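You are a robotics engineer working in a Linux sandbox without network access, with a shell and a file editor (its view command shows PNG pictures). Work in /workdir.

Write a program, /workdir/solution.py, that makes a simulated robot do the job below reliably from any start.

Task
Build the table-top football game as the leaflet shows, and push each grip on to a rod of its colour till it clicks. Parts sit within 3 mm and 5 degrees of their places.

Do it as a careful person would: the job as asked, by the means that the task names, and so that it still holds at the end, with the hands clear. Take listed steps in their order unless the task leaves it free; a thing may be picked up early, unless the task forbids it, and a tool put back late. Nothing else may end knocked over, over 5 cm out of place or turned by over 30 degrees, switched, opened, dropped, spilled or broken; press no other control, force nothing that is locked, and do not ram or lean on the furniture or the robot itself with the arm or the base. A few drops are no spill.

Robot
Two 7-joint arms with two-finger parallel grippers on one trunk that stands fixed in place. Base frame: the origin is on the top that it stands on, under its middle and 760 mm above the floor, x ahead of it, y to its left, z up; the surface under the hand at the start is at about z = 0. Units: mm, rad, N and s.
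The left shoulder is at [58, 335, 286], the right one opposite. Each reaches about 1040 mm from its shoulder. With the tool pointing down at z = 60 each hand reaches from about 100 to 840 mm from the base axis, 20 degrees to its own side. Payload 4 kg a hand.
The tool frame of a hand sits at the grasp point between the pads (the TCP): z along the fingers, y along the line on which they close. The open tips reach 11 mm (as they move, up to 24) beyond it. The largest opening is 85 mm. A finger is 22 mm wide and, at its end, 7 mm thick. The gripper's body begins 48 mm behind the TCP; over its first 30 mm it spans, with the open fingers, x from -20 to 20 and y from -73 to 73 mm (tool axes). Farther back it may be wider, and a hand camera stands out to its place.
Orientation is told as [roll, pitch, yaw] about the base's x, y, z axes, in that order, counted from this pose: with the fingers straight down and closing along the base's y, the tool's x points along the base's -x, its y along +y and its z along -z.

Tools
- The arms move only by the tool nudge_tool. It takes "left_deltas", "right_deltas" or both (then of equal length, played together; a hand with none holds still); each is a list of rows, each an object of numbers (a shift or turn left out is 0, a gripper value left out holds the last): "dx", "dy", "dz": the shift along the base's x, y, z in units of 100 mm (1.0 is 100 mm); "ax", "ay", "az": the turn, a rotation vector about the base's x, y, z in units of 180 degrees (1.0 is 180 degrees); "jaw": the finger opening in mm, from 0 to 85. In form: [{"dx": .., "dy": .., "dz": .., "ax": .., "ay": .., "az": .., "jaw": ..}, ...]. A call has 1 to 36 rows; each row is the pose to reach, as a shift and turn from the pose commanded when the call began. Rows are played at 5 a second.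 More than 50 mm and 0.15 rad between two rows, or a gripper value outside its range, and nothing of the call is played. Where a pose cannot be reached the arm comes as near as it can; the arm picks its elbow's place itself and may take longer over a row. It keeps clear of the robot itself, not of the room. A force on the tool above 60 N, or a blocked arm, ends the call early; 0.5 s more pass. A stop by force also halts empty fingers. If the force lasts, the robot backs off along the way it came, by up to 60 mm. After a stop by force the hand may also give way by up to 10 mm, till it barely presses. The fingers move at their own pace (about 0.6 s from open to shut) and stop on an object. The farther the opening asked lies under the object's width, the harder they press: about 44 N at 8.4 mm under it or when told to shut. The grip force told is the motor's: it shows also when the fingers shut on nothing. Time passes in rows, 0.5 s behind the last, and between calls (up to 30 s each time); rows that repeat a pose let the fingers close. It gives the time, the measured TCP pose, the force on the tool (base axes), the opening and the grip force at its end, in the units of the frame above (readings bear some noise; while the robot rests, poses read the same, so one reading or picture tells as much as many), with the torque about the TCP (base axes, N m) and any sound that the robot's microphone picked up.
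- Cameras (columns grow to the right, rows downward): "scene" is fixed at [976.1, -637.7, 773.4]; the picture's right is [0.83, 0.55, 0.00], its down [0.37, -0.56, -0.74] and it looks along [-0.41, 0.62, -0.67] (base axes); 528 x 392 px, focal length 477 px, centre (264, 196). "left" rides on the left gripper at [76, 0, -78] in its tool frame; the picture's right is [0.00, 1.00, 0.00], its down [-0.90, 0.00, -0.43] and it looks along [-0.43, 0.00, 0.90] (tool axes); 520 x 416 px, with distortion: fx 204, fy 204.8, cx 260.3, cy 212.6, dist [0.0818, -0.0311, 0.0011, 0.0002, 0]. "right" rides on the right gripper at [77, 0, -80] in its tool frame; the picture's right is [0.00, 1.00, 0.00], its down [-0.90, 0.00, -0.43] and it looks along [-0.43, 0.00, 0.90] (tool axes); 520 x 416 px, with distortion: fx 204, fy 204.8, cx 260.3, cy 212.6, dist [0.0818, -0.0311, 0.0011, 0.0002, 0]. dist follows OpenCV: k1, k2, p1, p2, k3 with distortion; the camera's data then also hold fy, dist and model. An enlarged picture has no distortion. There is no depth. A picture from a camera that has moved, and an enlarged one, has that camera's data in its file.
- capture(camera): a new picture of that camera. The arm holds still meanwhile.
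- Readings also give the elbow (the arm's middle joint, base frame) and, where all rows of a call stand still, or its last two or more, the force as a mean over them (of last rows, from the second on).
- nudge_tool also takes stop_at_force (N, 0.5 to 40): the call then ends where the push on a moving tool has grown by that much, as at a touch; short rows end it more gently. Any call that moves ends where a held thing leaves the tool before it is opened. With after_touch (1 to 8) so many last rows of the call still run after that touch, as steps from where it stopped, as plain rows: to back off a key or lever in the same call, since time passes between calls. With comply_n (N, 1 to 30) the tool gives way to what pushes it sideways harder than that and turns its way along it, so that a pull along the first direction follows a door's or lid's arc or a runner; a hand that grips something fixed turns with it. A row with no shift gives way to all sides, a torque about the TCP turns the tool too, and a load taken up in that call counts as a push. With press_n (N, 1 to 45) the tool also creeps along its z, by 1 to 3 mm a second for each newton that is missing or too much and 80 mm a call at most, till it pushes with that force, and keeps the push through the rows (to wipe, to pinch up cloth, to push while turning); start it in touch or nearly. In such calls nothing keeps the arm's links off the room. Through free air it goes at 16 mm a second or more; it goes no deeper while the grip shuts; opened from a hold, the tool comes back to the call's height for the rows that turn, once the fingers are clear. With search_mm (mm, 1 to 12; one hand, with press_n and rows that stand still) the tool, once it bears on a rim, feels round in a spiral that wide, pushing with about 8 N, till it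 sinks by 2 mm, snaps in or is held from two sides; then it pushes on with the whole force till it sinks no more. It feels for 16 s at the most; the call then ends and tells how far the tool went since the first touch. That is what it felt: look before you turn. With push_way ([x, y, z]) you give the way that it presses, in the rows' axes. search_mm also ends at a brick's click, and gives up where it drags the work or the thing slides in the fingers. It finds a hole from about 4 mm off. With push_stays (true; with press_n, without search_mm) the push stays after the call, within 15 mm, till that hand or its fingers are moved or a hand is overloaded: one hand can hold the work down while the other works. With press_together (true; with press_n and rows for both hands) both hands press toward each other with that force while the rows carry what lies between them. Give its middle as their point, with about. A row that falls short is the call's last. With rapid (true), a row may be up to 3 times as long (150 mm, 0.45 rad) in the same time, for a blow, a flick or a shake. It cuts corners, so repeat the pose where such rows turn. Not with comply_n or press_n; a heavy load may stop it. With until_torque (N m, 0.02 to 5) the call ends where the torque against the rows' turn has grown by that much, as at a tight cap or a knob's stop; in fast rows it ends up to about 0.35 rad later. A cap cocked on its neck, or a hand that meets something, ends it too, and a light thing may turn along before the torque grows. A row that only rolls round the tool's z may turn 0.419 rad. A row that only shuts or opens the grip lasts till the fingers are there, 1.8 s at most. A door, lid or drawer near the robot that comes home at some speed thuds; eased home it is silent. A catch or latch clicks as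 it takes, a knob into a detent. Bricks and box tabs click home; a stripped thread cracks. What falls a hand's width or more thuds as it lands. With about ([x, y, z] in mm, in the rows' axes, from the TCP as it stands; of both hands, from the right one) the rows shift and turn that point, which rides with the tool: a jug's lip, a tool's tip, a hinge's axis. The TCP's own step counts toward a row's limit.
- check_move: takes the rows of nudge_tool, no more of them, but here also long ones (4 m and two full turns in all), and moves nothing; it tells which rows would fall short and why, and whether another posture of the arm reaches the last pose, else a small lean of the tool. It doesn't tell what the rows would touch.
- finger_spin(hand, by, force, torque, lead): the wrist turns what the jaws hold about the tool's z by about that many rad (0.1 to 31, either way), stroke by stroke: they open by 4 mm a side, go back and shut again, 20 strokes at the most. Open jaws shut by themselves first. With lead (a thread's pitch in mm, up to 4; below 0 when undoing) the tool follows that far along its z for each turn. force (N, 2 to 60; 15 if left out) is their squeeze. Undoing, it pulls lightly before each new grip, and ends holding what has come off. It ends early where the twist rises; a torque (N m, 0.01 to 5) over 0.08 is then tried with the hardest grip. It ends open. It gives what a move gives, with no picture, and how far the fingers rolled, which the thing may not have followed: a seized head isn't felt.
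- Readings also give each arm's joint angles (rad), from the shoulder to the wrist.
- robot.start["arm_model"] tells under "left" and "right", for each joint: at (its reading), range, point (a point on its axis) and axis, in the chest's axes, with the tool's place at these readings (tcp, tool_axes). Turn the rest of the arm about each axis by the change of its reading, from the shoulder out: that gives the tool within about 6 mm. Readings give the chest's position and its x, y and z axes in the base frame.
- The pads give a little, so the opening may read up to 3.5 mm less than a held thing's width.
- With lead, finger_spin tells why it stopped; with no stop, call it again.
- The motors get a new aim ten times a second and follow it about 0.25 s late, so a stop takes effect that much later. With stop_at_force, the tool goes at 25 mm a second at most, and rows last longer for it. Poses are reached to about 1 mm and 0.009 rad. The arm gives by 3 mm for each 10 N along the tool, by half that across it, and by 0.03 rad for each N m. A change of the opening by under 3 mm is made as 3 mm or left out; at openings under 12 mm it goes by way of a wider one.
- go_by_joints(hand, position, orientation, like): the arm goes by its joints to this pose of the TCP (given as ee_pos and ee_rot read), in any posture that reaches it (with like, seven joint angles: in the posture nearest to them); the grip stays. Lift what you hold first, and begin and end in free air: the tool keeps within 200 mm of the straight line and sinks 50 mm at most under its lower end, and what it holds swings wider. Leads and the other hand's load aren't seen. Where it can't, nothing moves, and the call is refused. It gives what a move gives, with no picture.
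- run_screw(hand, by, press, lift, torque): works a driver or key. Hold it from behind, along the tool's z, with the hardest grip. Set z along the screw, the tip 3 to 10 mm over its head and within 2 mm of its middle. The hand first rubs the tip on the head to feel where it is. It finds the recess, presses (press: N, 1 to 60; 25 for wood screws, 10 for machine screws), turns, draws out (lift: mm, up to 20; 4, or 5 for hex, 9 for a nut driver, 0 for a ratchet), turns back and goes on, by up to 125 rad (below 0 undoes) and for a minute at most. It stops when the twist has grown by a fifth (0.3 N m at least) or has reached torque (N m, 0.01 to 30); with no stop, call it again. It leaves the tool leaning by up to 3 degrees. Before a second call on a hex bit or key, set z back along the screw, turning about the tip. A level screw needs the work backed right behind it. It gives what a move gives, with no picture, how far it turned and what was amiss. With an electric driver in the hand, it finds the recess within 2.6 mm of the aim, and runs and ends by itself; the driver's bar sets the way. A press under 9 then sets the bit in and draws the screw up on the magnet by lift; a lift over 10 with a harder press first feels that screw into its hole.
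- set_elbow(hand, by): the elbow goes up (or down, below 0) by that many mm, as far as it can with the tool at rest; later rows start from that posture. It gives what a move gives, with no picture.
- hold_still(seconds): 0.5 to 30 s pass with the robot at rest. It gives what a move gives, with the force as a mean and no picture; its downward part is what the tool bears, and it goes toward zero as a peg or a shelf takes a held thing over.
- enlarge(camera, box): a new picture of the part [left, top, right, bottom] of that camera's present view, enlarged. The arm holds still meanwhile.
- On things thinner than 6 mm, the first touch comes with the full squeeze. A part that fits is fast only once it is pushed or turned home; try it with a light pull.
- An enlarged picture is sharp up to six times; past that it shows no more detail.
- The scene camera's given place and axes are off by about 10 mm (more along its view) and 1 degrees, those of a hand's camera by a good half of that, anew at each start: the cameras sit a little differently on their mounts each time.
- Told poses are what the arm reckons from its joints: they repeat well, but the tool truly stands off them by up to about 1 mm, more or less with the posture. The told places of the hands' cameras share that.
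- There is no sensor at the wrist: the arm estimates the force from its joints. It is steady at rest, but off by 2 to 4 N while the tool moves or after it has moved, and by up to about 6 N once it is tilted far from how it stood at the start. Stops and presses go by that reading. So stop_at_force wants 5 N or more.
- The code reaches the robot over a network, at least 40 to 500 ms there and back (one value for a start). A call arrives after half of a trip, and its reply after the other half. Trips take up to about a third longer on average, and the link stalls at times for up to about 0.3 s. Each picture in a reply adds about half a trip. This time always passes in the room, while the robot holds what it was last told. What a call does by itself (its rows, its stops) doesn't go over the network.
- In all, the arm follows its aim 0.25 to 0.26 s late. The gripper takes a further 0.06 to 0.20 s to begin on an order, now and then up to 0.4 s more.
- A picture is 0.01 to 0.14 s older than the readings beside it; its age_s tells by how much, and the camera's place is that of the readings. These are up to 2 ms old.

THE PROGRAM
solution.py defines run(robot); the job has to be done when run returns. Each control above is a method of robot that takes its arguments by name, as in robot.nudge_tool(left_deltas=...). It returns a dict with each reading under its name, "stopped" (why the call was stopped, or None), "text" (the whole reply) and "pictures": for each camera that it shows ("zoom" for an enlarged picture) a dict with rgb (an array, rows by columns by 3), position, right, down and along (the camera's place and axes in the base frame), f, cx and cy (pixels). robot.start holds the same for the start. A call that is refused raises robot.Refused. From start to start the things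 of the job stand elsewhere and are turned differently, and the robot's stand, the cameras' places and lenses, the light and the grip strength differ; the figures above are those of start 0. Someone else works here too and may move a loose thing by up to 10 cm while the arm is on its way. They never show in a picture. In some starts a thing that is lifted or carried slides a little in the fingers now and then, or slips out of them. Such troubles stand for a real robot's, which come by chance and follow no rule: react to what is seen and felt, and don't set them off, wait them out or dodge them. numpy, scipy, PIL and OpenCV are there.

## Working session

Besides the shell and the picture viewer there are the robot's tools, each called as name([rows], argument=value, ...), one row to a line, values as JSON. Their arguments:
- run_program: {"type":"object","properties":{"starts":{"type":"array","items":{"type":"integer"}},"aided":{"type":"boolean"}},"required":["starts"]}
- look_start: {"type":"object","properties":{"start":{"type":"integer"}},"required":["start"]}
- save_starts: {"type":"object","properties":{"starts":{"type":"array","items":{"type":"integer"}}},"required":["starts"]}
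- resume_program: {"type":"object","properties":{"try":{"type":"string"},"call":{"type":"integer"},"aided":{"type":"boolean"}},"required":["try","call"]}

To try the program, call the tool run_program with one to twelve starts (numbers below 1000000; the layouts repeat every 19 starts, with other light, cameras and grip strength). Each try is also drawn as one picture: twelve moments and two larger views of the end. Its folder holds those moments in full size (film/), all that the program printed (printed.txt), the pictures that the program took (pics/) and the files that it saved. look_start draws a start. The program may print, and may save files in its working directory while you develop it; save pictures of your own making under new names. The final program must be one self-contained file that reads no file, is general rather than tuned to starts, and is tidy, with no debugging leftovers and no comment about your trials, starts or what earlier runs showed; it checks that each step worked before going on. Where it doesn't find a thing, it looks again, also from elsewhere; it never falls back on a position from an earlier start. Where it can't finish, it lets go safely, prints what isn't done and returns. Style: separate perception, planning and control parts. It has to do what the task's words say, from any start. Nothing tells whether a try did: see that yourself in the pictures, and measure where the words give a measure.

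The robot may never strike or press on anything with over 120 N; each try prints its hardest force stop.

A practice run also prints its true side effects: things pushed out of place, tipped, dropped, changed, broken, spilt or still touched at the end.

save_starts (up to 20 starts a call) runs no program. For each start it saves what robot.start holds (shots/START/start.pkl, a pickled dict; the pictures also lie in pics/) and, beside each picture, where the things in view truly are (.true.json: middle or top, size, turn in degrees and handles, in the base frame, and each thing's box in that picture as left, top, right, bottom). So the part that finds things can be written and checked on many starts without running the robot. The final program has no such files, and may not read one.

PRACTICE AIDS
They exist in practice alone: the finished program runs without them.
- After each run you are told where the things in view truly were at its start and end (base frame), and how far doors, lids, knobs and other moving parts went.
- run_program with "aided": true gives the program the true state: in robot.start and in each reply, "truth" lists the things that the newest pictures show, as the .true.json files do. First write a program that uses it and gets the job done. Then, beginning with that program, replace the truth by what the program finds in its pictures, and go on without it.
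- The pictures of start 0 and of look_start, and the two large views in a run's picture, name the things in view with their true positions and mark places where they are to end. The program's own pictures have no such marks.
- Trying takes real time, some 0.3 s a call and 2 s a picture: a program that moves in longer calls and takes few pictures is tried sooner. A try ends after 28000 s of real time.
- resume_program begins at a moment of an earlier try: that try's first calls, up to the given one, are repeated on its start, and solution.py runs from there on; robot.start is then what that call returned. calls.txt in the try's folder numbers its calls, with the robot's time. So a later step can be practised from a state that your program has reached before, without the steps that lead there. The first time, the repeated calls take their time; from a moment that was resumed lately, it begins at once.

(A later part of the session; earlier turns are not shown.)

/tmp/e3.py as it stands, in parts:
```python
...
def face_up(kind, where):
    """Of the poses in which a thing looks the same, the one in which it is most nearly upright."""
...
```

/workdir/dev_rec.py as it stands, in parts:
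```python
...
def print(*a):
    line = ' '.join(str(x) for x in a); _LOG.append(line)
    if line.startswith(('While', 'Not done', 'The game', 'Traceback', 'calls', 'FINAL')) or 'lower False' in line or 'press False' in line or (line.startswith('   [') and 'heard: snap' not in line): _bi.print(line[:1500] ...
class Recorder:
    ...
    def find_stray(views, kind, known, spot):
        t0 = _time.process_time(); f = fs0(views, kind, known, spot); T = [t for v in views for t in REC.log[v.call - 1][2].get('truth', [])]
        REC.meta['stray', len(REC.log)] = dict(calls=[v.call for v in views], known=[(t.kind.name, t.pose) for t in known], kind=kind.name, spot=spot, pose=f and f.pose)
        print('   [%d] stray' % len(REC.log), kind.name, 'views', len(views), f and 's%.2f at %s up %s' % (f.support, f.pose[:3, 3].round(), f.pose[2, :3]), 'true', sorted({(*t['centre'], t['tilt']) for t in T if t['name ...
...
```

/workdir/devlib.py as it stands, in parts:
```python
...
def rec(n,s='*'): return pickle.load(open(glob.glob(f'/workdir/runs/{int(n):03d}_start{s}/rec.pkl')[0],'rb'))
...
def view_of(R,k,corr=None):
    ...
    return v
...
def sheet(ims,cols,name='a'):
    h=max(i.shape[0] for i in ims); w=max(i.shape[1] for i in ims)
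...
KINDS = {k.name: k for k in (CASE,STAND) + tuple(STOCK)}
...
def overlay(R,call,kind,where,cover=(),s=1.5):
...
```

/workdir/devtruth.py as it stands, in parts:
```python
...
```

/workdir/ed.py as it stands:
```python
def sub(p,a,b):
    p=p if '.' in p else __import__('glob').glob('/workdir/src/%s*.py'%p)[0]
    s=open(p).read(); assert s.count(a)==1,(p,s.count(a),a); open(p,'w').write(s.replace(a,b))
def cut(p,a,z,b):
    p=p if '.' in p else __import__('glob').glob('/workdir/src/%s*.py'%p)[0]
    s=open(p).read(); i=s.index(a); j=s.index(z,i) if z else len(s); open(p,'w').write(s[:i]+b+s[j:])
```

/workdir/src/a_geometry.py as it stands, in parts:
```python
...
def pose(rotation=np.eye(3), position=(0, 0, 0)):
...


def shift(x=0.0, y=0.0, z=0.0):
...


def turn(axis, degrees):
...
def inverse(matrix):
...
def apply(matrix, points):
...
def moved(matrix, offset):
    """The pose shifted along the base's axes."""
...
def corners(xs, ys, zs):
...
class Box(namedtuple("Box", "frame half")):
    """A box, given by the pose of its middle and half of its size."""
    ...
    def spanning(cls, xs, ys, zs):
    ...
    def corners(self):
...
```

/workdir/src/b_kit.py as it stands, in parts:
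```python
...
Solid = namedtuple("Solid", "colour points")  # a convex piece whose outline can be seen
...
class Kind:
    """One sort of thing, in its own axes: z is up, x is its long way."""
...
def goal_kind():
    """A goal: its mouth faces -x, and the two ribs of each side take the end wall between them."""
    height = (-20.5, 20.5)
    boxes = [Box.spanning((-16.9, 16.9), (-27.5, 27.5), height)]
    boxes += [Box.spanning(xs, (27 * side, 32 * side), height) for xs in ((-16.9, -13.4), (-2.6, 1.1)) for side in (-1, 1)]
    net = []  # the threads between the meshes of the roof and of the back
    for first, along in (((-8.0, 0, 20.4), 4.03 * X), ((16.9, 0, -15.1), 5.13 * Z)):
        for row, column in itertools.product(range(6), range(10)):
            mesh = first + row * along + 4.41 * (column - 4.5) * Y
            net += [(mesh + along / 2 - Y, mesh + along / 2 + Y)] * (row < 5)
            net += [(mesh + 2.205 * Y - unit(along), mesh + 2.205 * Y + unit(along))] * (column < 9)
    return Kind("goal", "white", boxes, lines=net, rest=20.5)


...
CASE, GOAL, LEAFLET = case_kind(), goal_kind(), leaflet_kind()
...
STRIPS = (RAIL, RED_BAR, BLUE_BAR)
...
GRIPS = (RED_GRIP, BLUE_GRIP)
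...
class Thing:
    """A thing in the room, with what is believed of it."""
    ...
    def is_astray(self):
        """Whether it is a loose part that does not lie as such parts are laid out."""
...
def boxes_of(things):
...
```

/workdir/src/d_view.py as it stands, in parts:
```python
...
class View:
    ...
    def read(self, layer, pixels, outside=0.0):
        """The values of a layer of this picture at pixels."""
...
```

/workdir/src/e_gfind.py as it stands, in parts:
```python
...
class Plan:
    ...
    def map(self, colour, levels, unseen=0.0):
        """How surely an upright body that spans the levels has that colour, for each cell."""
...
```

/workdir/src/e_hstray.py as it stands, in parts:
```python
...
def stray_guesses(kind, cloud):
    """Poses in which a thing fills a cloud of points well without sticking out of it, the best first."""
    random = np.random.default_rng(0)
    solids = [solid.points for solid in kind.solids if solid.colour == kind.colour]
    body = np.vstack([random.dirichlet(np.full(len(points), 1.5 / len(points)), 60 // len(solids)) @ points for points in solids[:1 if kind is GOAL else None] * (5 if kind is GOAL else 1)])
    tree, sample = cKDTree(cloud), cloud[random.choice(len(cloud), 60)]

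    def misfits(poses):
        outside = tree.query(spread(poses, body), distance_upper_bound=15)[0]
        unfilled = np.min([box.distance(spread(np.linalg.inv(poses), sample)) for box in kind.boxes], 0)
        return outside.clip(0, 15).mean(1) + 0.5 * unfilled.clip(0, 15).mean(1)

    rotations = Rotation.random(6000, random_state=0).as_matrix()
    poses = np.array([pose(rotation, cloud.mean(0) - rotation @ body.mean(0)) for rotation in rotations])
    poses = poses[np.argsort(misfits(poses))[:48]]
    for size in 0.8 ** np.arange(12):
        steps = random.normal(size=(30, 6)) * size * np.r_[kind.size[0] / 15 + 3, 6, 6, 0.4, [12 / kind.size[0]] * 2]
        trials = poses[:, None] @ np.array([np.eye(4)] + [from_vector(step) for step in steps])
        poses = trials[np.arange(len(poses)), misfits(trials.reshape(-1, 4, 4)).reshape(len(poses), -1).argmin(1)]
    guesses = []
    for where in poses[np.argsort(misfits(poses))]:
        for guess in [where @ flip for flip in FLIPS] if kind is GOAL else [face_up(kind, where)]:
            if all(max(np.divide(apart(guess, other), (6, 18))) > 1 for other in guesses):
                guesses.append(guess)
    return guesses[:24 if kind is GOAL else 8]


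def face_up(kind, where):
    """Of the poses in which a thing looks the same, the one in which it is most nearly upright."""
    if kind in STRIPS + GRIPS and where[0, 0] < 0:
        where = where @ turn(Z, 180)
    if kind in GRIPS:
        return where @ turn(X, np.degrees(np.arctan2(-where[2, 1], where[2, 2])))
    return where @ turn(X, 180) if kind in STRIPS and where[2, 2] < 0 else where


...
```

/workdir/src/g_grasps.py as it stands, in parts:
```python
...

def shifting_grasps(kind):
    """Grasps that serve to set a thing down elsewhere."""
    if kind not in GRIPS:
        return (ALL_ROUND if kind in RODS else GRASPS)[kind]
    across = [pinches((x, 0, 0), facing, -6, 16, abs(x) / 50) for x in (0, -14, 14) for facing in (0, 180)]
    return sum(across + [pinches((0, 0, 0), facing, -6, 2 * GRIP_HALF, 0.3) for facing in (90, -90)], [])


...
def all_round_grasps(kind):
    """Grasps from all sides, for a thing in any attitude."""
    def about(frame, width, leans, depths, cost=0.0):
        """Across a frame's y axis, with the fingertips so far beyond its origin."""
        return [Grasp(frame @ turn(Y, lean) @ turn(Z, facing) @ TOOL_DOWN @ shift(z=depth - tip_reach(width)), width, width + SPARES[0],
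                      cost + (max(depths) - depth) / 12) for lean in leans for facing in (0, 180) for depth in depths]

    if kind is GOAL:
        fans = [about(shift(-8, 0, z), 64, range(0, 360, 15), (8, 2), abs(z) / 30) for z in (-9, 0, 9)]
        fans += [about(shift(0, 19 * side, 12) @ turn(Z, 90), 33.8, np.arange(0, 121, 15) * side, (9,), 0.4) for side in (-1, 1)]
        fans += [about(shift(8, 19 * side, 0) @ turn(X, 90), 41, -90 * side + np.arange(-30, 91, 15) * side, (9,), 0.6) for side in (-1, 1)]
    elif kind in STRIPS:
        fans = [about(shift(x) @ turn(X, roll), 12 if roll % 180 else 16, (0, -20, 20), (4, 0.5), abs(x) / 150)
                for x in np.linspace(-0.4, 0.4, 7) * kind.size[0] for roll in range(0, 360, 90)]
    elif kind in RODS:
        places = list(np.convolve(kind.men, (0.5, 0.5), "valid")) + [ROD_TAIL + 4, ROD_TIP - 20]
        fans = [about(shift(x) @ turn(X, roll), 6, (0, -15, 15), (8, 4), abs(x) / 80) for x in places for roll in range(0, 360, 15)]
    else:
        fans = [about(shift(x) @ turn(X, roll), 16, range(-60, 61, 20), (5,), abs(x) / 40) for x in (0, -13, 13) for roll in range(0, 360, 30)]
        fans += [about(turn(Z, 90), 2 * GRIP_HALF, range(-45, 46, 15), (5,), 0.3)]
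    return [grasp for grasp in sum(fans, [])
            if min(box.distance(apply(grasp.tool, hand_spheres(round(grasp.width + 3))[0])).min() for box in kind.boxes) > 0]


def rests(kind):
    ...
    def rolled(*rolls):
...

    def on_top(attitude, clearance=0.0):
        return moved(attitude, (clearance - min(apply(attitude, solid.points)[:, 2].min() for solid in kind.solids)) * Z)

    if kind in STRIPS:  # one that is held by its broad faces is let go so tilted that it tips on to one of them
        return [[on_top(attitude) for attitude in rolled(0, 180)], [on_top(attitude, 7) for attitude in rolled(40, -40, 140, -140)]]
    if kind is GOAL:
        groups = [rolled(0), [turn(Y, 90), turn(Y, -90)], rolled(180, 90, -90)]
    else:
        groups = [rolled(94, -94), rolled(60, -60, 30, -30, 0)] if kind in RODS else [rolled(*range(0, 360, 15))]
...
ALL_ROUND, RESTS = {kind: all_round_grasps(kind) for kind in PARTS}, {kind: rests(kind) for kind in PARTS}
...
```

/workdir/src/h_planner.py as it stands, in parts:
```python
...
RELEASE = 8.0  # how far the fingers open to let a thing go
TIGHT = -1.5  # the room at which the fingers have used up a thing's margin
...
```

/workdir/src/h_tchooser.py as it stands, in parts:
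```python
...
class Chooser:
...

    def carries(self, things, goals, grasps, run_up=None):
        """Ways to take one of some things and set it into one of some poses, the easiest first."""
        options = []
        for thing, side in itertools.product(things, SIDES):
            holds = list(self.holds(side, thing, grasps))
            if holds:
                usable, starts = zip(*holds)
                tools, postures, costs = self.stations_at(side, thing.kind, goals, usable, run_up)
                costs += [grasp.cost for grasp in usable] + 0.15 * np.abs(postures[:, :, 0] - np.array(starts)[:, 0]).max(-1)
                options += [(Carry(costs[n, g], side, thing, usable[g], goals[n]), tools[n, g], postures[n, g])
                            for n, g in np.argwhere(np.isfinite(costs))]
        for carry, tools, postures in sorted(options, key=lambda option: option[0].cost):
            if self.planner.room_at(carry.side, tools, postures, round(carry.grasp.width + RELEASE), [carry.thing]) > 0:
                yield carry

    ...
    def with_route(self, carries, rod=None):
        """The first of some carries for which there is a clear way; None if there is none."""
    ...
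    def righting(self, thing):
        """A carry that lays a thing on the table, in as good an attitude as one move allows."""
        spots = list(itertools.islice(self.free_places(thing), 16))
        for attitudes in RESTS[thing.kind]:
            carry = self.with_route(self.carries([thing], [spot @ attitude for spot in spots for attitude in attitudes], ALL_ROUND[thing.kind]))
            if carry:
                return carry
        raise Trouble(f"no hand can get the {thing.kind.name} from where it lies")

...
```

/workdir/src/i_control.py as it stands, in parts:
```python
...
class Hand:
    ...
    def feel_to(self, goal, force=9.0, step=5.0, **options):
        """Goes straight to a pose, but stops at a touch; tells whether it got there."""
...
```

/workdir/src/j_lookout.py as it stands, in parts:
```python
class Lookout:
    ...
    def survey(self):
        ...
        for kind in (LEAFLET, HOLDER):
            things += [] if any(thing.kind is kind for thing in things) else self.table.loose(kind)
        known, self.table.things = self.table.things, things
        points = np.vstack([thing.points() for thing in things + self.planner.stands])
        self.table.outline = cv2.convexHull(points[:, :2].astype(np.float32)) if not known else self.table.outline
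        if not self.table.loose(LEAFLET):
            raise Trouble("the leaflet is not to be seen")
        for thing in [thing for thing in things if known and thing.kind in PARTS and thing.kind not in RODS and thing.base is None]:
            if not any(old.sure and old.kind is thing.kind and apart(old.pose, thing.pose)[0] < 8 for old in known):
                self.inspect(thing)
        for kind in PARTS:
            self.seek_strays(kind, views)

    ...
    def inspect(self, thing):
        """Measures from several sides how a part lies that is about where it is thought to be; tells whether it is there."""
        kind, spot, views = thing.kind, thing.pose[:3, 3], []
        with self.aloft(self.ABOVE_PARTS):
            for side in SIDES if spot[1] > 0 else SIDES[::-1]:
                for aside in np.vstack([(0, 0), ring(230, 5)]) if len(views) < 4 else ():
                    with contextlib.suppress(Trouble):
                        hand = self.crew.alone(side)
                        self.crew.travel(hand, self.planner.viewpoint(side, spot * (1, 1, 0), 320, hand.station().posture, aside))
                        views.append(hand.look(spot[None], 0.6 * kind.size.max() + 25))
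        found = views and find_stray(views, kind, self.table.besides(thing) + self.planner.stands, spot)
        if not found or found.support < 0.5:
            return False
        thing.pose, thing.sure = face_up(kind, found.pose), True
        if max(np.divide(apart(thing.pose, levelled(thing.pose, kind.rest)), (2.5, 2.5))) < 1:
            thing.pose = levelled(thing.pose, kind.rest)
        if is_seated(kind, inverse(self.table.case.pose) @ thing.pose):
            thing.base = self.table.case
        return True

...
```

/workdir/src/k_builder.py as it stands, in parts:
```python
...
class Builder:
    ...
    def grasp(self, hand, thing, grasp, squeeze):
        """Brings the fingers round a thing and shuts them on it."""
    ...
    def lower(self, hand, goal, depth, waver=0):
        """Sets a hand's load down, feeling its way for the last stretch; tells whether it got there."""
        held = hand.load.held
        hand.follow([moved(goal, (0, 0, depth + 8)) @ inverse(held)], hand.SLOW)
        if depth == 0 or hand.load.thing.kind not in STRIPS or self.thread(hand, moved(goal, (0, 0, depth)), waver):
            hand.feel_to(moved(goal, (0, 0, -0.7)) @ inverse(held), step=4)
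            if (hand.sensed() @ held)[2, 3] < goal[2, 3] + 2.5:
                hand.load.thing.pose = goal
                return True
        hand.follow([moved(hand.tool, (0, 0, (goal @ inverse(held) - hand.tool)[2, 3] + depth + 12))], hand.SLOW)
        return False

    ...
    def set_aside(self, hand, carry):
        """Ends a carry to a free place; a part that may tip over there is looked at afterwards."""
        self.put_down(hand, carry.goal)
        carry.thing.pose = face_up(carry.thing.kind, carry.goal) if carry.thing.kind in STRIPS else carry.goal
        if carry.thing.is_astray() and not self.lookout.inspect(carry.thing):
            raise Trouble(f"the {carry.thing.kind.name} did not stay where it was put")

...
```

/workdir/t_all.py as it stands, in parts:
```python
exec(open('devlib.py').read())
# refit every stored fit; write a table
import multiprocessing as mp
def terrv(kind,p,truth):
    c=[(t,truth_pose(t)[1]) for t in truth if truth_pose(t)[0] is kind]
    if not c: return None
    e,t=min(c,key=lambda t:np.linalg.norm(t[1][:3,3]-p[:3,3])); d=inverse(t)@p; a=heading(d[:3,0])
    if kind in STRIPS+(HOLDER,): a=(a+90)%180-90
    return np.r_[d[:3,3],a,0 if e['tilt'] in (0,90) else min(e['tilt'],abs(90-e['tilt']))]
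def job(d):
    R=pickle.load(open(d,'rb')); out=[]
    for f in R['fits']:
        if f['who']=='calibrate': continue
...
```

```bash
cd /workdir && cat > /tmp/e4.py <<'EOF'
exec(open('/workdir/ed.py').read())
sub('g_grasps','-90 * side + np.arange(-30, 91, 15) * side','90 + np.arange(-15, 121, 15) * side')
cut('e_hstray','    body = np.vstack([random.dir','    tree, sample','''    volumes = np.array([np.ptp(points, axis=0).prod() for points in solids])
    body = np.vstack([random.dirichlet(np.full(len(points), 1.5 / len(points)), int(64 * share)) @ points
                      for points, share in zip(solids, volumes / volumes.sum())])
''')
sub('e_hstray','''    if kind in STRIPS + GRIPS and where[0, 0] < 0:
        where = where @ turn(Z, 180)
''','')
sub('e_hstray','''        for guess in [where @ flip for flip in FLIPS] if kind is GOAL else [face_up(kind, where)]:
''','''        where = face_up(kind, where @ turn(Z, 180 * (where[:3, 0].sum() < 0)))
        for guess in [where @ flip for flip in FLIPS] if kind is GOAL else [where]:
''')
sub('j_look','thing.pose, thing.sure = face_up(kind, found.pose), True','thing.pose, thing.sure, thing.conviction = face_up(kind, found.pose), True, 0.0')
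sub('k_build','face_up(carry.thing.kind, carry.goal) if carry.thing.kind in STRIPS else carry.goal','face_up(carry.thing.kind, carry.goal)')
EOF
python3 /tmp/e4.py; export OMP_NUM_THREADS=1; (timeout 400 python3 t_stock.py 23:10:1,2 23:17:0,1 21:8:0,1 > /tmp/a.txt 2>&1 &  timeout 400 python3 t_plan.py 4 13 9 > /tmp/b.txt 2>&1; wait); cat /tmp/a.txt /tmp/b.txt | cut -c1-330; ./build.sh devtruth.py dev_rec.py dev_chaos.py
```

```text
23:10:1,2 159 7 low [(0.0, 'leaflet'), (0.66, 'side rail')] false [] BAD ['leaflet(-0.5 -5.0 0.0|1.0)'] MISSING ['rod holder'] 7s
23:10:1,2 177 15 low [(0.7, 'side rail'), (0.76, 'rod holder')] false [] BAD [] MISSING [] 2s
23:17:0,1 43 7 low [(0.59, 'blue defence rod'), (0.59, 'red attack rod')] false [(0.18, 'red defence rod'), (0.17, 'red defence rod')] BAD [] MISSING [] 10s
23:17:0,1 61 15 low [(0.76, 'side rail')] false [] BAD [] MISSING [] 2s
21:8:0,1 43 7 low [(0.64, 'blue attack rod'), (0.64, 'red defence rod')] false [(0.0, 'goal')] BAD [] MISSING ['goal'] 10s
21:8:0,1 71 7 low [(0.53, 'red defence rod'), (0.62, 'blue defence rod')] false [(0.23, 'red defence rod'), (0.21, 'red defence rod')] BAD [] MISSING ['red attack rod'] 10s
4 EARLY red grip r0->[450. 125.] EARLY blue grip l24->[500.  50.] <138:10> r0 <158:3> r24 <0:27> r0 <0:8> r0 <0:25> r12 <60:16> r0 <127:20> r0 <127:20> r0 RELAY l35!3.6->[650.  25.] <89:10> l24 <120:18> r12!2.7 <92:10> r0/0b17 RELAY l0->[450. 125.] <45:20> r12/12b12 RELAY r12->[600. -50.] <92:7> l0/12b0 RELAY l0->[525.  50.] <45
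13 EARLY blue grip l12->[ 500. -100.] <60:10> l0 <138:10> r0 <0:27> r0 <40:15> r12 <0:25> r12 <40:9> r12 <127:20> r0 <127:20> r0 <127:16> r24 <120:20> r12 <92:10> r0/12b0 RELAY r0->[600. -75.] <60:10> r0/0b17 <100:9> l0/24b0 RELAY l24!3.0->[500. -75.] <60:10> l0/12b0 96s
9 <138:10> l0 <158:8> r12 <0:27> r0 <0:8> r0 <0:29> r0 <40:9> r0 <127:20> l0 <127:20> l0 <92:14> l0 <92:14> l0 <92:10> r0/0b0 <127:17> r12/12b0 <92:10> r0/0b0 <92:9> r12/12b0 51s
2445 solution.py
```

run_program(starts=[17,18,0], aided=true)

```text
start 17: the program ran to its end; ended at 3870 s after 1343 calls; force stops 0; side effects: none; picture: runs/024_start17/film.png
truly, at the start (base frame, mm): football game case middle [525.0, 25.0, 41.0], turned 90.0 degrees; red defence rod middle [514.0, -339.0, 34.0], turned 85.0 degrees; blue attack rod middle [502.0, -248.0, 34.0], turned -95.0 degrees; red attack rod middle [510.0, -384.0, 34.0], turned 85.0 degrees; blue defence rod middle [498.0, -292.0, 34.0], turned -95.0 degrees; goal middle [424.0, 372.0, 21.0], turned 85.0 degrees; side rail middle [540.0, 267.0, 6.0], turned -180.0 degrees; red end bar middle [590.0, 360.0, 6.0], turned -180.0 degrees; goal middle [334.0, 438.0, 21.0], turned 84.0 degrees; side rail middle [486.0, 317.0, 6.0], turned -176.0 degrees; blue end bar middle [629.0, 441.0, 6.0], turned -170.0 degrees; red grip middle [692.0, -20.0, 8.0], turned 74.0 degrees; blue grip middle [398.0, -155.0, 8.0], turned -81.0 degrees; red grip middle [677.0, -72.0, 8.0], turned 103.0 degrees; blue grip middle [384.0, -113.0, 8.0], turned -99.0 degrees; football game leaflet middle [221.0, 25.0, 133.0], turned 90.0 degrees
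truly, at the end (base frame, mm): football game case middle [525.0, 25.0, 41.0], turned 90.0 degrees; red defence rod middle [536.0, -64.0, 40.0], turned 90.0 degrees; blue attack rod middle [518.0, -5.0, 40.0], turned -90.0 degrees; red attack rod middle [535.0, 55.0, 40.0], turned 90.0 degrees; blue defence rod middle [519.0, 115.0, 40.0], turned -90.0 degrees; goal middle [525.0, -128.0, 33.0], turned -90.0 degrees; side rail middle [605.0, 26.0, 60.0], turned 90.0 degrees; red end bar middle [590.0, 360.0, 6.0], turned -180.0 degrees; goal middle [525.0, 178.0, 33.0], turned 90.0 degrees; side rail middle [401.0, 285.0, 8.0], turned -179.0 degrees; blue end bar middle [629.0, 441.0, 6.0], turned -170.0 degrees; red grip middle [692.0, -20.0, 8.0], turned 74.0 degrees; blue grip middle [398.0, -155.0, 8.0], turned -81.0 degrees; red grip middle [376.0, 52.0, 8.0], turned 0.0 degrees; blue grip middle [384.0, -113.0, 8.0], turned -99.0 degrees
t [400. 282.   8.] up [-0.    1.   -0.01] true [(401.0, 283.0, 8.0, 90)] 7s
   [888] stray side rail views 6 s0.77 at [400. 284.   8.] up [-0.    1.    0.04] true [(401.0, 285.0, 8.0, 90)] 9s
   [916] stray side rail views 6 s0.73 at [399. 284.   8.] up [-0.    1.    0.07] true [(400.0, 285.0, 8.0, 90)] 9s
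   [919 nudge_tool] stopped in row 20 (left hand): the force on the tool changed by as much as was asked; the commanded pose now lies on the row's line, as far along as t
While gathering fallen parts: the fingers did not get hold of the side rail.
   [972] stray side rail views 6 s0.67 at [487. 273.   9.] up [ 0.    1.   -0.01] true [(487.0, 274.0, 8.0, 90)] 9s
   [997] stray side rail views 6 s0.76 at [548. 269.   8.] up [-0.    1.    0.03] true [(549.0, 270.0, 8.0, 90)] 9s
   [1023] stray side rail views 6 s0.75 at [551. 267.   8.] up [-0.    1.    0.03] true [(552.0, 269.0, 8.0, 90)] 9s
   [1049] stray side rail views 6 s0.72 at [550. 267.   8.] up [0.   1.   0.08] true [(551.0, 269.0, 8.0, 90)] 8s
   [1074] stray side rail views 6 s0.69 at [550. 270.   8.] up [0.   1.   0.03] true [(551.0, 271.0, 8.0, 90)] 7s
   [1099] stray side rail views 6 s0.75 at [550. 270.   8.] up [-0.    1.    0.04] true [(551.0, 271.0, 8.0, 90)] 8s
   [1125] stray side rail views 6 s0.78 at [549. 268.   8.] up [-0.    1.    0.07] true [(550.0, 270.0, 8.0, 90)] 8s
While gathering fallen parts: a part cannot be got the right way up.
   [1175] stray side rail views 6 s0.76 at [549. 269.   8.] up [0.   1.   0.04] true [(550.0, 270.0, 8.0, 90)] 8s
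   [1202] stray side rail views 6 s0.77 at [399. 284.   8.] up [-0.    1.    0.01] true [(401.0, 285.0, 8.0, 90)] 8s
   [1230] stray side rail views 6 s0.81 at [401. 283.   8.] up [-0.   -1.   -0.01] true [(402.0, 284.0, 8.0, 90)] 8s
   [1258] stray side rail views 6 s0.77 at [400. 283.   8.] up [-0.  1. -0.] true [(401.0, 284.0, 8.0, 90)] 6s
   [1286] stray side rail views 6 s0.78 at [400. 283.   8.] up [-0.    1.    0.01] true [(401.0, 284.0, 8.0, 90)] 7s
   [1314] stray side rail views 6 s0.77 at [400. 284.   8.] up [-0.  1. -0.] true [(401.0, 286.0, 8.0, 90)] 10s
   [1342] stray side rail views 6 s0.74 at [400. 284.   8.] up [-0.    1.    0.05] true [(401.0, 285.0, 8.0, 90)] 7s
While gathering fallen parts: a part cannot be got the right way up.
Not done: fitting the side rail; fitting the blue end bar; fitting the red end bar; pushing a grip on to the red defence rod; pushing a grip on to the red attack rod; pus
calls 1343 cpu 722

start 18: the program ran to its end; ended at 2360 s after 685 calls; force stops 0; side effects: none; picture: runs/024_start18/film.png
truly, at the start (base frame, mm): football game case middle [525.0, 25.0, 41.0], turned 90.0 degrees; red defence rod middle [616.0, -344.0, 34.0], turned 90.0 degrees; blue attack rod middle [595.0, -254.0, 34.0], turned -90.0 degrees; red attack rod middle [616.0, -389.0, 34.0], turned 90.0 degrees; blue defence rod middle [596.0, -299.0, 34.0], turned -90.0 degrees; goal middle [332.0, 372.0, 21.0], turned 74.0 degrees; side rail middle [519.0, 260.0, 6.0], turned -180.0 degrees; red end bar middle [609.0, 358.0, 6.0], turned -178.0 degrees; goal middle [450.0, 427.0, 21.0], turned 67.0 degrees; side rail middle [520.0, 315.0, 6.0], turned 179.0 degrees; blue end bar middle [612.0, 431.0, 6.0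], turned -168.0 degrees; red grip middle [665.0, -124.0, 8.0], turned 60.0 degrees; blue grip middle [375.0, -168.0, 8.0], turned -89.0 degrees; red grip middle [609.0, -205.0, 8.0], turned 91.0 degrees; blue grip middle [363.0, 14.0, 8.0], turned -107.0 degrees; football game leaflet middle [221.0, 25.0, 133.0], turned 90.0 degrees
truly, at the end (base frame, mm): football game case middle [525.0, 25.0, 41.0], turned 90.0 degrees; red defence rod middle [616.0, -344.0, 34.0], turned 90.0 degrees; blue attack rod middle [595.0, -254.0, 34.0], turned -90.0 degrees; red attack rod middle [616.0, -389.0, 34.0], turned 90.0 degrees; blue defence rod middle [596.0, -299.0, 34.0], turned -90.0 degrees; goal middle [526.0, -128.0, 33.0], turned -90.0 degrees; side rail middle [519.0, 260.0, 6.0], turned -180.0 degrees; red end bar middle [609.0, 358.0, 6.0], turned -178.0 degrees; goal middle [543.0, 111.0, 33.0], turned -122.0 degrees; side rail middle [520.0, 315.0, 6.0], turned 179.0 degrees; blue end bar middle [612.0, 431.0, 6.0], turned -168.0 degrees; red grip middle [665.0, -124.0, 8.0], turned 60.0 degrees; blue grip middle [375.0, -168.0, 8.0], turned -89.0 degrees; red grip middle [609.0, -205.0, 8.0], turned 91.0 degrees; blue grip middle [374.0, 50.0, 8.0], turned -180.0 degrees
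tray goal views 6 s0.38 at [543. 111.  31.] up [ 0.01  0.   -1.  ] true [(543.0, 111.0, 33.0, 180)] 15s
   [327] stray goal views 6 s0.16 at [ 670. -343.  108.] up [-0.33  0.2  -0.92] true [(526.0, -128.0, 33.0, 0)] 17s
   [340] stray goal views 6 s0.17 at [ 761. -152.   22.] up [-0.58  0.82 -0.01] true [(526.0, -128.0, 33.0, 0)] 19s
   [353] stray red attack rod views 6 s0.66 at [ 606. -388.   43.] up [-0.  0.  1.] true [(616.0, -389.0, 34.0, 90)] 5s
While fitting the goal: the part is not to be found.
   [403] stray goal views 6 s0.39 at [543. 111.  31.] up [ 0.  0. -1.] true [(543.0, 111.0, 33.0, 180)] 11s
   [416] stray goal views 6 s0.39 at [543. 111.  32.] up [ 0.01 -0.   -1.  ] true [(543.0, 111.0, 33.0, 180)] 15s
   [429] stray goal views 6 s0.10 at [771. -60.  53.] up [-0.68 -0.61 -0.39] true [(526.0, -128.0, 33.0, 0)] 13s
While fitting the goal: the part is not to be found.
   [479] stray goal views 6 s0.09 at [ 770. -128.   35.] up [-0.34  0.93 -0.16] true [(526.0, -128.0, 33.0, 0)] 17s
   [492] stray goal views 6 s0.39 at [543. 111.  32.] up [ 0.  0. -1.] true [(543.0, 111.0, 33.0, 180)] 15s
   [505] stray goal views 6 s0.09 at [ 773. -123.   28.] up [ 0.06  0.9  -0.43] true [(526.0, -128.0, 33.0, 0)] 14s
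   [518] stray red attack rod views 6 s0.68 at [ 606. -388.   43.] up [-0.  0.  1.] true [(616.0, -389.0, 34.0, 90)] 8s
While fitting the goal: the part is not to be found.
   [568] stray goal views 6 s0.38 at [543. 111.  32.] up [ 0.  0. -1.] true [(543.0, 111.0, 33.0, 180)] 16s
   [581] stray goal views 6 s0.10 at [ 765. -102.   38.] up [-0.37 -0.38 -0.85] true [(526.0, -128.0, 33.0, 0)] 19s
   [594] stray goal views 6 s0.39 at [543. 111.  32.] up [ 0. -0. -1.] true [(543.0, 111.0, 33.0, 180)] 20s
While fitting the goal: the part is not to be found.
   [645] stray goal views 6 s0.08 at [800. -92.  34.] up [-0.36  0.66 -0.66] true [(526.0, -128.0, 33.0, 0)] 12s
   [658] stray goal views 6 s0.36 at [543. 111.  32.] up [-0. -0. -1.] true [(543.0, 111.0, 33.0, 180)] 16s
   [671] stray goal views 6 s0.10 at [ 774. -141.   35.] up [-0.47  0.75 -0.46] true [(526.0, -128.0, 33.0, 0)] 17s
   [684] stray red attack rod views 6 s0.65 at [ 606. -388.   43.] up [-0.   -0.01  1.  ] true [(616.0, -389.0, 34.0, 90)] 6s
While fitting the goal: the part is not to be found.
Not done: fitting the goal; fitting the red defence rod; fitting the red attack rod; fitting the blue attack rod; fitting the blue defence rod; checking the rods; fitting
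calls 685 cpu 582

start 0: the program ran to its end; ended at 2257 s after 689 calls; force stops 0; side effects: none; picture: runs/024_start0/film.png
truly, at the start (base frame, mm): football game case middle [525.0, 25.0, 41.0], turned 90.0 degrees; red defence rod middle [443.0, -338.0, 34.0], turned 96.0 degrees; blue attack rod middle [414.0, -251.0, 34.0], turned -84.0 degrees; red attack rod middle [447.0, -383.0, 34.0], turned 96.0 degrees; blue defence rod middle [419.0, -295.0, 34.0], turned -84.0 degrees; goal middle [334.0, 385.0, 21.0], turned 104.0 degrees; side rail middle [684.0, 91.0, 6.0], turned -74.0 degrees; red end bar middle [599.0, 367.0, 6.0], turned 174.0 degrees; goal middle [438.0, 404.0, 21.0], turned 79.0 degrees; side rail middle [530.0, 311.0, 6.0], turned 178.0 degrees; blue end bar middle [607.0, 428.0, 6.0], turned -171.0 degrees; red grip middle [700.0, -101.0, 8.0], turned 97.0 degrees; blue grip middle [403.0, -161.0, 8.0], turned -83.0 degrees; red grip middle [668.0, -196.0, 8.0], turned 80.0 degrees; blue grip middle [371.0, -40.0, 8.0], turned -79.0 degrees; rod holder middle [431.0, -317.0, 23.0], turned 96.0 degrees
truly, at the end (base frame, mm): football game case middle [525.0, 25.0, 41.0], turned 90.0 degrees; red defence rod middle [443.0, -338.0, 34.0], turned 96.0 degrees; blue attack rod middle [414.0, -251.0, 34.0], turned -84.0 degrees; red attack rod middle [447.0, -383.0, 34.0], turned 96.0 degrees; blue defence rod middle [419.0, -295.0, 34.0], turned -84.0 degrees; goal middle [525.0, -127.0, 33.0], turned -90.0 degrees; side rail middle [684.0, 91.0, 6.0], turned -74.0 degrees; red end bar middle [599.0, 367.0, 6.0], turned 174.0 degrees; goal middle [578.0, 17.0, 33.0], turned 174.0 degrees; side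 rail middle [530.0, 311.0, 6.0], turned 178.0 degrees; blue end bar middle [607.0, 428.0, 6.0], turned -171.0 degrees; red grip middle [700.0, -101.0, 8.0], turned 97.0 degrees; blue grip middle [403.0, -161.0, 8.0], turned -83.0 degrees; red grip middle [668.0, -196.0, 8.0], turned 80.0 degrees; blue grip middle [371.0, -40.0, 8.0], turned -79.0 degrees
. -384.   43.] up [-0.   -0.01  1.  ] true [(447.0, -383.0, 34.0, 90)] 7s
While fitting the goal: the part is not to be found.
   [319] stray goal views 6 s0.46 at [579.  17.  30.] up [ 0.  0. -1.] true [(578.0, 17.0, 33.0, 180)] 8s
   [332] stray goal views 6 s0.45 at [580.  17.  30.] up [ 0.  0. -1.] true [(578.0, 17.0, 33.0, 180)] 8s
   [345] stray goal views 6 s0.11 at [ 793. -125.   26.] up [-0.45 -0.79 -0.42] true [(525.0, -127.0, 33.0, 0)] 17s
While fitting the goal: the part is not to be found.
   [395] stray goal views 6 s0.48 at [579.  17.  31.] up [ 0. -0. -1.] true [(578.0, 17.0, 33.0, 180)] 9s
   [408] stray goal views 6 s0.40 at [579.  17.  31.] up [ 0.  0. -1.] true [(578.0, 17.0, 33.0, 180)] 10s
   [421] stray goal views 6 s0.13 at [ 775. -111.   33.] up [-0.11  0.97 -0.21] true [(578.0, 17.0, 33.0, 180)] 12s
   [434] stray red attack rod views 6 s0.67 at [ 438. -384.   43.] up [-0.   -0.01  1.  ] true [(447.0, -383.0, 34.0, 90)] 9s
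   [447] stray side rail views 6 s0.86 at [531. 312.   5.] up [0.   0.03 1.  ] true [(530.0, 311.0, 6.0, 0)] 7s
While fitting the goal: the part is not to be found.
   [497] stray goal views 6 s0.48 at [580.  17.  31.] up [ 0.  0. -1.] true [(578.0, 17.0, 33.0, 180)] 10s
   [510] stray goal views 6 s0.43 at [580.  17.  31.] up [ 0.    0.01 -1.  ] true [(578.0, 17.0, 33.0, 180)] 11s
   [523] stray goal views 6 None true [(578.0, 17.0, 33.0, 180)] 0s
While fitting the goal: the part is not to be found.
   [573] stray goal views 6 s0.47 at [580.  17.  31.] up [ 0.  0. -1.] true [(578.0, 17.0, 33.0, 180)] 10s
   [586] stray goal views 6 s0.26 at [578.  17.  30.] up [ 0. -0. -1.] true [(578.0, 17.0, 33.0, 180)] 13s
   [599] stray goal views 6 s0.16 at [ 504. -328.  136.] up [-0.34 -0.07 -0.94] true [(525.0, -127.0, 33.0, 0)] 18s
   [612] stray red attack rod views 6 s0.68 at [ 438. -383.   43.] up [-0.   -0.01  1.  ] true [(447.0, -383.0, 34.0, 90)] 9s
While fitting the goal: the part is not to be found.
   [662] stray goal views 6 s0.41 at [580.  17.  30.] up [ 0.  0. -1.] true [(578.0, 17.0, 33.0, 180)] 8s
   [675] stray goal views 6 s0.39 at [579.  17.  30.] up [ 0.  0. -1.] true [(578.0, 17.0, 33.0, 180)] 8s
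   [688] stray goal views 6 None true [(578.0, 17.0, 33.0, 180)] 0s
While fitting the goal: the part is not to be found.
Not done: fitting the goal; fitting the red defence rod; fitting the red attack rod; fitting the blue attack rod; fitting the blue defence rod; checking the rods; fitting
calls 689 cpu 464
```

```bash
cd /workdir && grep -h "stray \|While" runs/024_start17/log.txt | head -22 | cut -c1-150; cat >> devlib.py <<'EOF'
def strays(R):
    return {k[1]:([view_of(R,c) for c in m['calls']],KINDS[m['kind']],[Thing(KINDS[n],p) for n,p in m['known']],m['spot'],m) for k,m in R['meta'].items() if isinstance(k,tuple) and k[0]=='stray'}
EOF
cat > /tmp/p.py <<'EOF'
exec(open('/workdir/devlib.py').read())
R=rec(24,18); V,kind,known,spot,m=strays(R)[403]
sheet([overlay(R,c,kind,m['pose'],boxes_of(known),s=0.9) for c in m['calls']],3)
EOF
python3 /tmp/p.py
```

```text
While fitting the goal: CHAOS drop at [417. 342. 118.].
   [136] stray goal views 6 s0.59 at [430. 392.  17.] up [-1. -0. -0.] true [(431.0, 394.0, 17.0, 90)] 11s
   [149] stray red attack rod views 6 s0.59 at [ 500. -384.   43.] up [ 0. -0.  1.] true [(510.0, -384.0, 34.0, 90)] 9s
While fitting the red defence rod: CHAOS drop at [ 553. -184.  132.].
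   [242] stray red defence rod views 6 s0.64 at [ 561. -188.   35.] up [-0.   -0.01  1.  ] true [(571.0, -188.0, 25.0, 90)] 8s
While fitting the blue attack rod: CHAOS drop at [535.  -0. 158.].
   [331] stray blue attack rod views 6 s0.75 at [528.  -6.  49.] up [ 0. -0.  1.] true [(518.0, -5.0, 40.0, 90)] 10s
While fitting the side rail: CHAOS drop at [421. 154. 160.].
   [435] stray side rail views 6 s0.48 at [414. 218.   8.] up [-0.    1.    0.03] true [(414.0, 216.0, 8.0, 90)] 8s
   [448] stray side rail views 6 s0.13 at [446.  30.  99.] up [-0.42 -0.01  0.91] true [(605.0, 26.0, 60.0, 0)] 6s
   [461] stray side rail views 6 s0.25 at [497. 328.   8.] up [ 0.01 -1.    0.02] true [(414.0, 216.0, 8.0, 90)] 7s
While fitting the side rail: the part is not to be found.
   [511] stray side rail views 6 s0.53 at [412. 215.   9.] up [-0.    1.    0.04] true [(414.0, 216.0, 8.0, 90)] 6s
   [540] stray side rail views 6 s0.76 at [398. 283.   8.] up [-0.    1.    0.04] true [(399.0, 284.0, 8.0, 90)] 7s
   [568] stray side rail views 6 s0.75 at [399. 283.   8.] up [-0.    1.    0.02] true [(400.0, 284.0, 8.0, 90)] 9s
   [596] stray side rail views 6 s0.77 at [401. 284.   8.] up [-0.   -1.   -0.02] true [(402.0, 286.0, 8.0, 90)] 8s
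   [624] stray side rail views 6 s0.79 at [400. 283.   8.] up [-0.    1.    0.02] true [(400.0, 284.0, 8.0, 90)] 7s
   [652] stray side rail views 6 s0.80 at [400. 283.   8.] up [-0.    1.    0.03] true [(401.0, 285.0, 8.0, 90)] 9s
   [680] stray side rail views 6 s0.76 at [400. 282.   8.] up [-0.    1.    0.02] true [(400.0, 284.0, 8.0, 90)] 9s
While gathering fallen parts: a part cannot be got the right way up.
While fitting the side rail: the fingers did not get hold of the side rail.
   [776] stray side rail views 6 s0.72 at [400. 281.   8.] up [-0.    1.    0.08] true [(400.0, 282.0, 8.0, 90)] 6s
```

View /workdir/v/a.png

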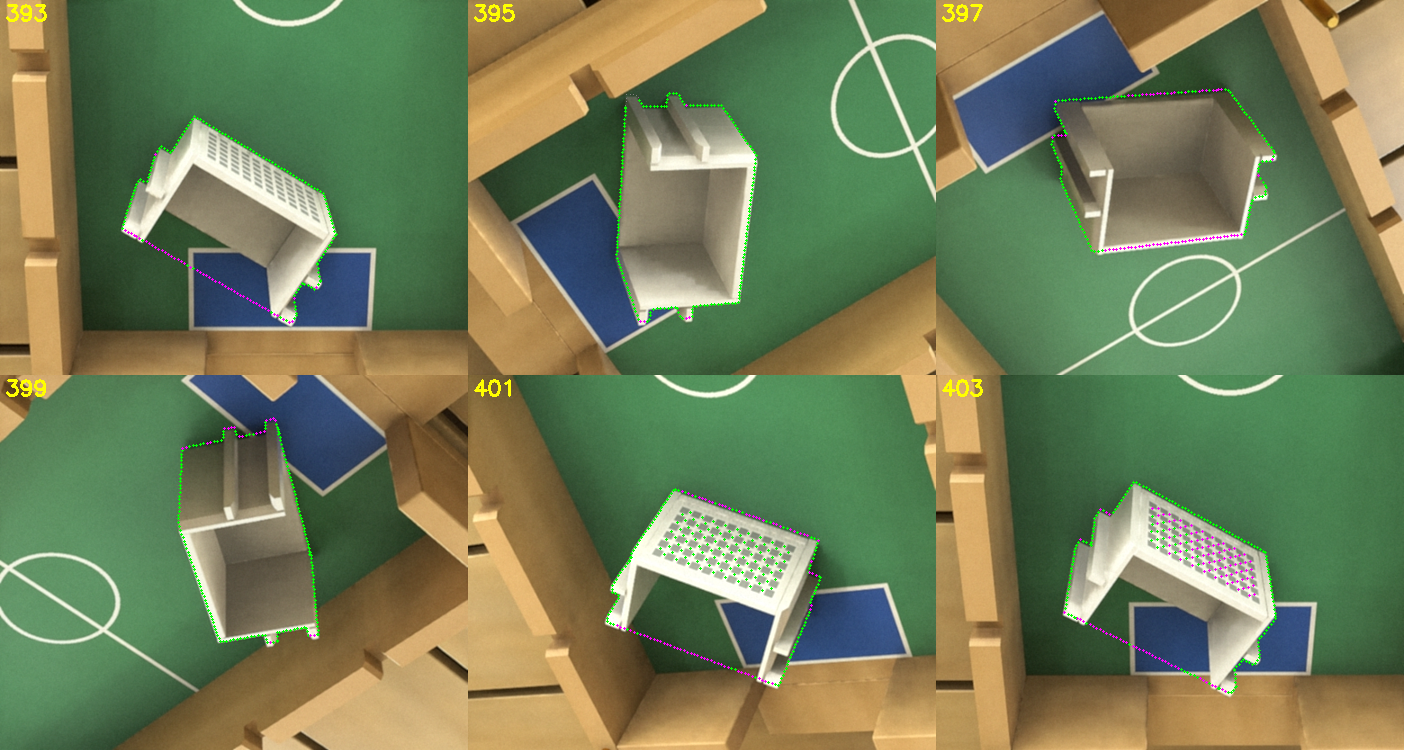

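```bash
cd /workdir && cat > /tmp/e5.py <<'EOF'
exec(open('/workdir/ed.py').read())
cut('b_kit','''    height = (-20.5, 20.5)
''','''    net = []''','''    depth, width, height = (-16.9, 16.9), (-27.5, 27.5), (-20.5, 20.5)
    ribs = [Box.spanning(xs, (27 * side, 32 * side), height) for xs in ((-16.9, -13.4), (-2.6, 1.1)) for side in (-1, 1)]
    walls = [Box.spanning(depth, (25 * side, 27.5 * side), height) for side in (-1, 1)]
    walls += [Box.spanning((14.4, 16.9), width, height), Box.spanning(depth, width, (18, 20.5))]
''')
sub('b_kit','''    return Kind("goal", "white", boxes, lines=net, rest=20.5)''','''    solids = [Solid("white", box.corners()) for box in walls + ribs]
    return Kind("goal", "white", [Box.spanning(depth, width, height)] + ribs, solids, net, rest=20.5)''')
sub('g_grasps','''        fans = [about(shift(x) @ turn(X, roll), 12 if roll % 180 else 16, (0, -20, 20), (4, 0.5), abs(x) / 150)
                for x in np.linspace(-0.4, 0.4, 7) * kind.size[0] for roll in range(0, 360, 90)]
''','''        fans = [about(shift(x) @ turn(X, roll + half), width, (0, -20, 20), depths, abs(x) / 150) for half in (0, 180)
                for roll, width, depths in ((0, 16, (4, 0.5)), (90, 12, (4, -4))) for x in np.linspace(-0.4, 0.4, 7) * kind.size[0]]
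''')
sub('g_grasps','''    def on_top(attitude, clearance=0.0):
        return moved(attitude, (clearance - min(apply(attitude, solid.points)[:, 2].min() for solid in kind.solids)) * Z)

    if kind in STRIPS:  # one that is held by its broad faces is let go so tilted that it tips on to one of them
        return [[on_top(attitude) for attitude in rolled(0, 180)], [on_top(attitude, 7) for attitude in rolled(40, -40, 140, -140)]]
    if kind is GOAL:
        groups = [rolled(0), [turn(Y, 90), turn(Y, -90)], rolled(180, 90, -90)]
''','''    def on_top(attitude):
        return moved(attitude, -min(apply(attitude, solid.points)[:, 2].min() for solid in kind.solids) * Z)

    if kind in STRIPS:  # one that is held by its broad faces is stood on an edge, so tilted that it tips on to one of them
        groups = [rolled(0, 180), rolled(45, -45, 135, -135), rolled(90, -90)]
    elif kind is GOAL:
        groups = [rolled(0), [turn(Y, 90), turn(Y, -90)], rolled(180, 90, -90)]
''')
sub('h_tch','def carries(self, things, goals, grasps, run_up=None):','def carries(self, things, goals, grasps, run_up=None, least_room=0.0):')
sub('h_tch','round(carry.grasp.width + RELEASE), [carry.thing]) > 0:','round(carry.grasp.width + RELEASE), [carry.thing]) > least_room:')
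sub('h_tch','''            carry = self.with_route(self.carries([thing], [spot @ attitude for spot in spots for attitude in attitudes], ALL_ROUND[thing.kind]))
''','''            places = [spot @ attitude for spot in spots for attitude in attitudes]
            carry = self.with_route(self.carries([thing], places, ALL_ROUND[thing.kind], least_room=TIGHT))
''')
sub('k_build','hand.feel_to(moved(goal, (0, 0, -0.7)) @ inverse(held), step=4)','hand.feel_to(moved(goal, (0, 0, -0.7 if depth else -1.7)) @ inverse(held), step=4)')
sub('j_look','if not any(old.sure and old.kind is thing.kind and','if not any(old.sure and not old.is_astray() and old.kind is thing.kind and')
sub('j_look','if not found or found.support < 0.5:','if not found or found.support < 0.42:')
sub('dev_rec.py',"""    if line.startswith(('While', 'Not done', 'The game', 'Traceback', 'calls', 'FINAL')) or 'lower False' in line or 'press False' in line or (line.startswith('   [') and 'heard: snap' not in line): _bi.print(line[:1500] if 'Traceback' in line else line[:170])""","""    if line.startswith(('While', 'Not done', 'The game', 'Traceback', 'calls', 'FINAL')) or 'lower False' in line or 'press False' in line or 'REFUSED nudge' in line: _bi.print(line[:1500] if 'Traceback' in line else line[:90])""")
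open('/workdir/t_stray.py','w').write('''exec(open('devlib.py').read())
import multiprocessing as mp
def job(a):
    n,s,k=a; R=rec(n,s); V,kind,known,spot,m=strays(R)[k]; t0=time.time(); f=find_stray(V,kind,known,spot)
    T=[t for c in m['calls'] for t in R['log'][c-1][2].get('truth',[]) if t['name']==kind.name]
    return '%s:%s:%d %s %s true %s %.0fs'%(n,s,k,kind.name,f and 's%.2f at %s up %s'%(f.support,f.pose[:3,3].round(),f.pose[2,:3]),sorted({(*t['centre'],t['tilt']) for t in T},key=lambda c:np.linalg.norm(c[:3]-spot))[:1],time.time()-t0), f and [overlay(R,c,kind,f.pose,boxes_of(known),s=0.8) for c in m['calls'][:6]]
if __name__=='__main__':
    J=[(n,s,int(k)) for a in sys.argv[1:] for n,s,ks in [a.split(':')] for k in ks.split(',')]
    with mp.Pool(2) as P: A=P.map(job,J,1)
    for l,_ in A: print(l)
    sheet(A[0][1],3)
''')
EOF
python3 /tmp/e5.py; export OMP_NUM_THREADS=1; python3 t_stray.py 24:17:435,136,511,461,242 24:18:403,594,327 24:0:586,662; python3 t_all.py 23 | grep goal | cut -c1-220
```

```text
24:17:435 side rail s0.48 at [414. 218.   8.] up [-0.    1.    0.03] true [(414.0, 216.0, 8.0, 90)] 6s
24:17:136 goal s0.69 at [430. 392.  17.] up [-1.   -0.   -0.01] true [(431.0, 394.0, 17.0, 90)] 13s
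24:17:511 side rail s0.53 at [412. 215.   9.] up [-0.    1.    0.04] true [(414.0, 216.0, 8.0, 90)] 8s
24:17:461 side rail s0.25 at [497. 328.   8.] up [ 0.01 -1.    0.02] true [(414.0, 216.0, 8.0, 90)] 7s
24:17:242 red defence rod s0.64 at [ 561. -188.   35.] up [-0.   -0.01  1.  ] true [(571.0, -188.0, 25.0, 90)] 7s
24:18:403 goal s0.38 at [543. 111.  31.] up [ 0.  0. -1.] true [(543.0, 111.0, 33.0, 180)] 16s
24:18:594 goal s0.38 at [543. 111.  32.] up [ 0. -0. -1.] true [(543.0, 111.0, 33.0, 180)] 19s
24:18:327 goal s0.15 at [ 673. -357.  129.] up [-0.51  0.25 -0.82] true [(526.0, -128.0, 33.0, 0)] 18s
24:0:586 goal s0.45 at [580.  17.  30.] up [ 0.    0.01 -1.  ] true [(578.0, 17.0, 33.0, 180)] 11s
24:0:662 goal s0.41 at [580.  17.  30.] up [ 0.  0. -1.] true [(578.0, 17.0, 33.0, 180)] 7s
('best_from', 'goal') 16 old bad 2 good: pct [0.46 0.7  0.85] low [('24:17', 165), ('24:17', 77)] BAD [('24:17', 152, 0.54), ('24:17', 152, 0.54)]
('check_load', 'goal') 11 old bad 0 good: pct [0.43 0.48 0.79] low [('24:17', 174), ('23:10', 69)] BAD []
('check_loose', 'goal') 11 old bad 4 good: pct [0.82 0.83 0.9 ] low [('23:10', 62), ('23:10', 45)] BAD []
('sits', 'goal') 10 old bad 0 good: pct [0.66 0.73 0.85] low [('23:14', 106), ('23:10', 75)] BAD []
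```

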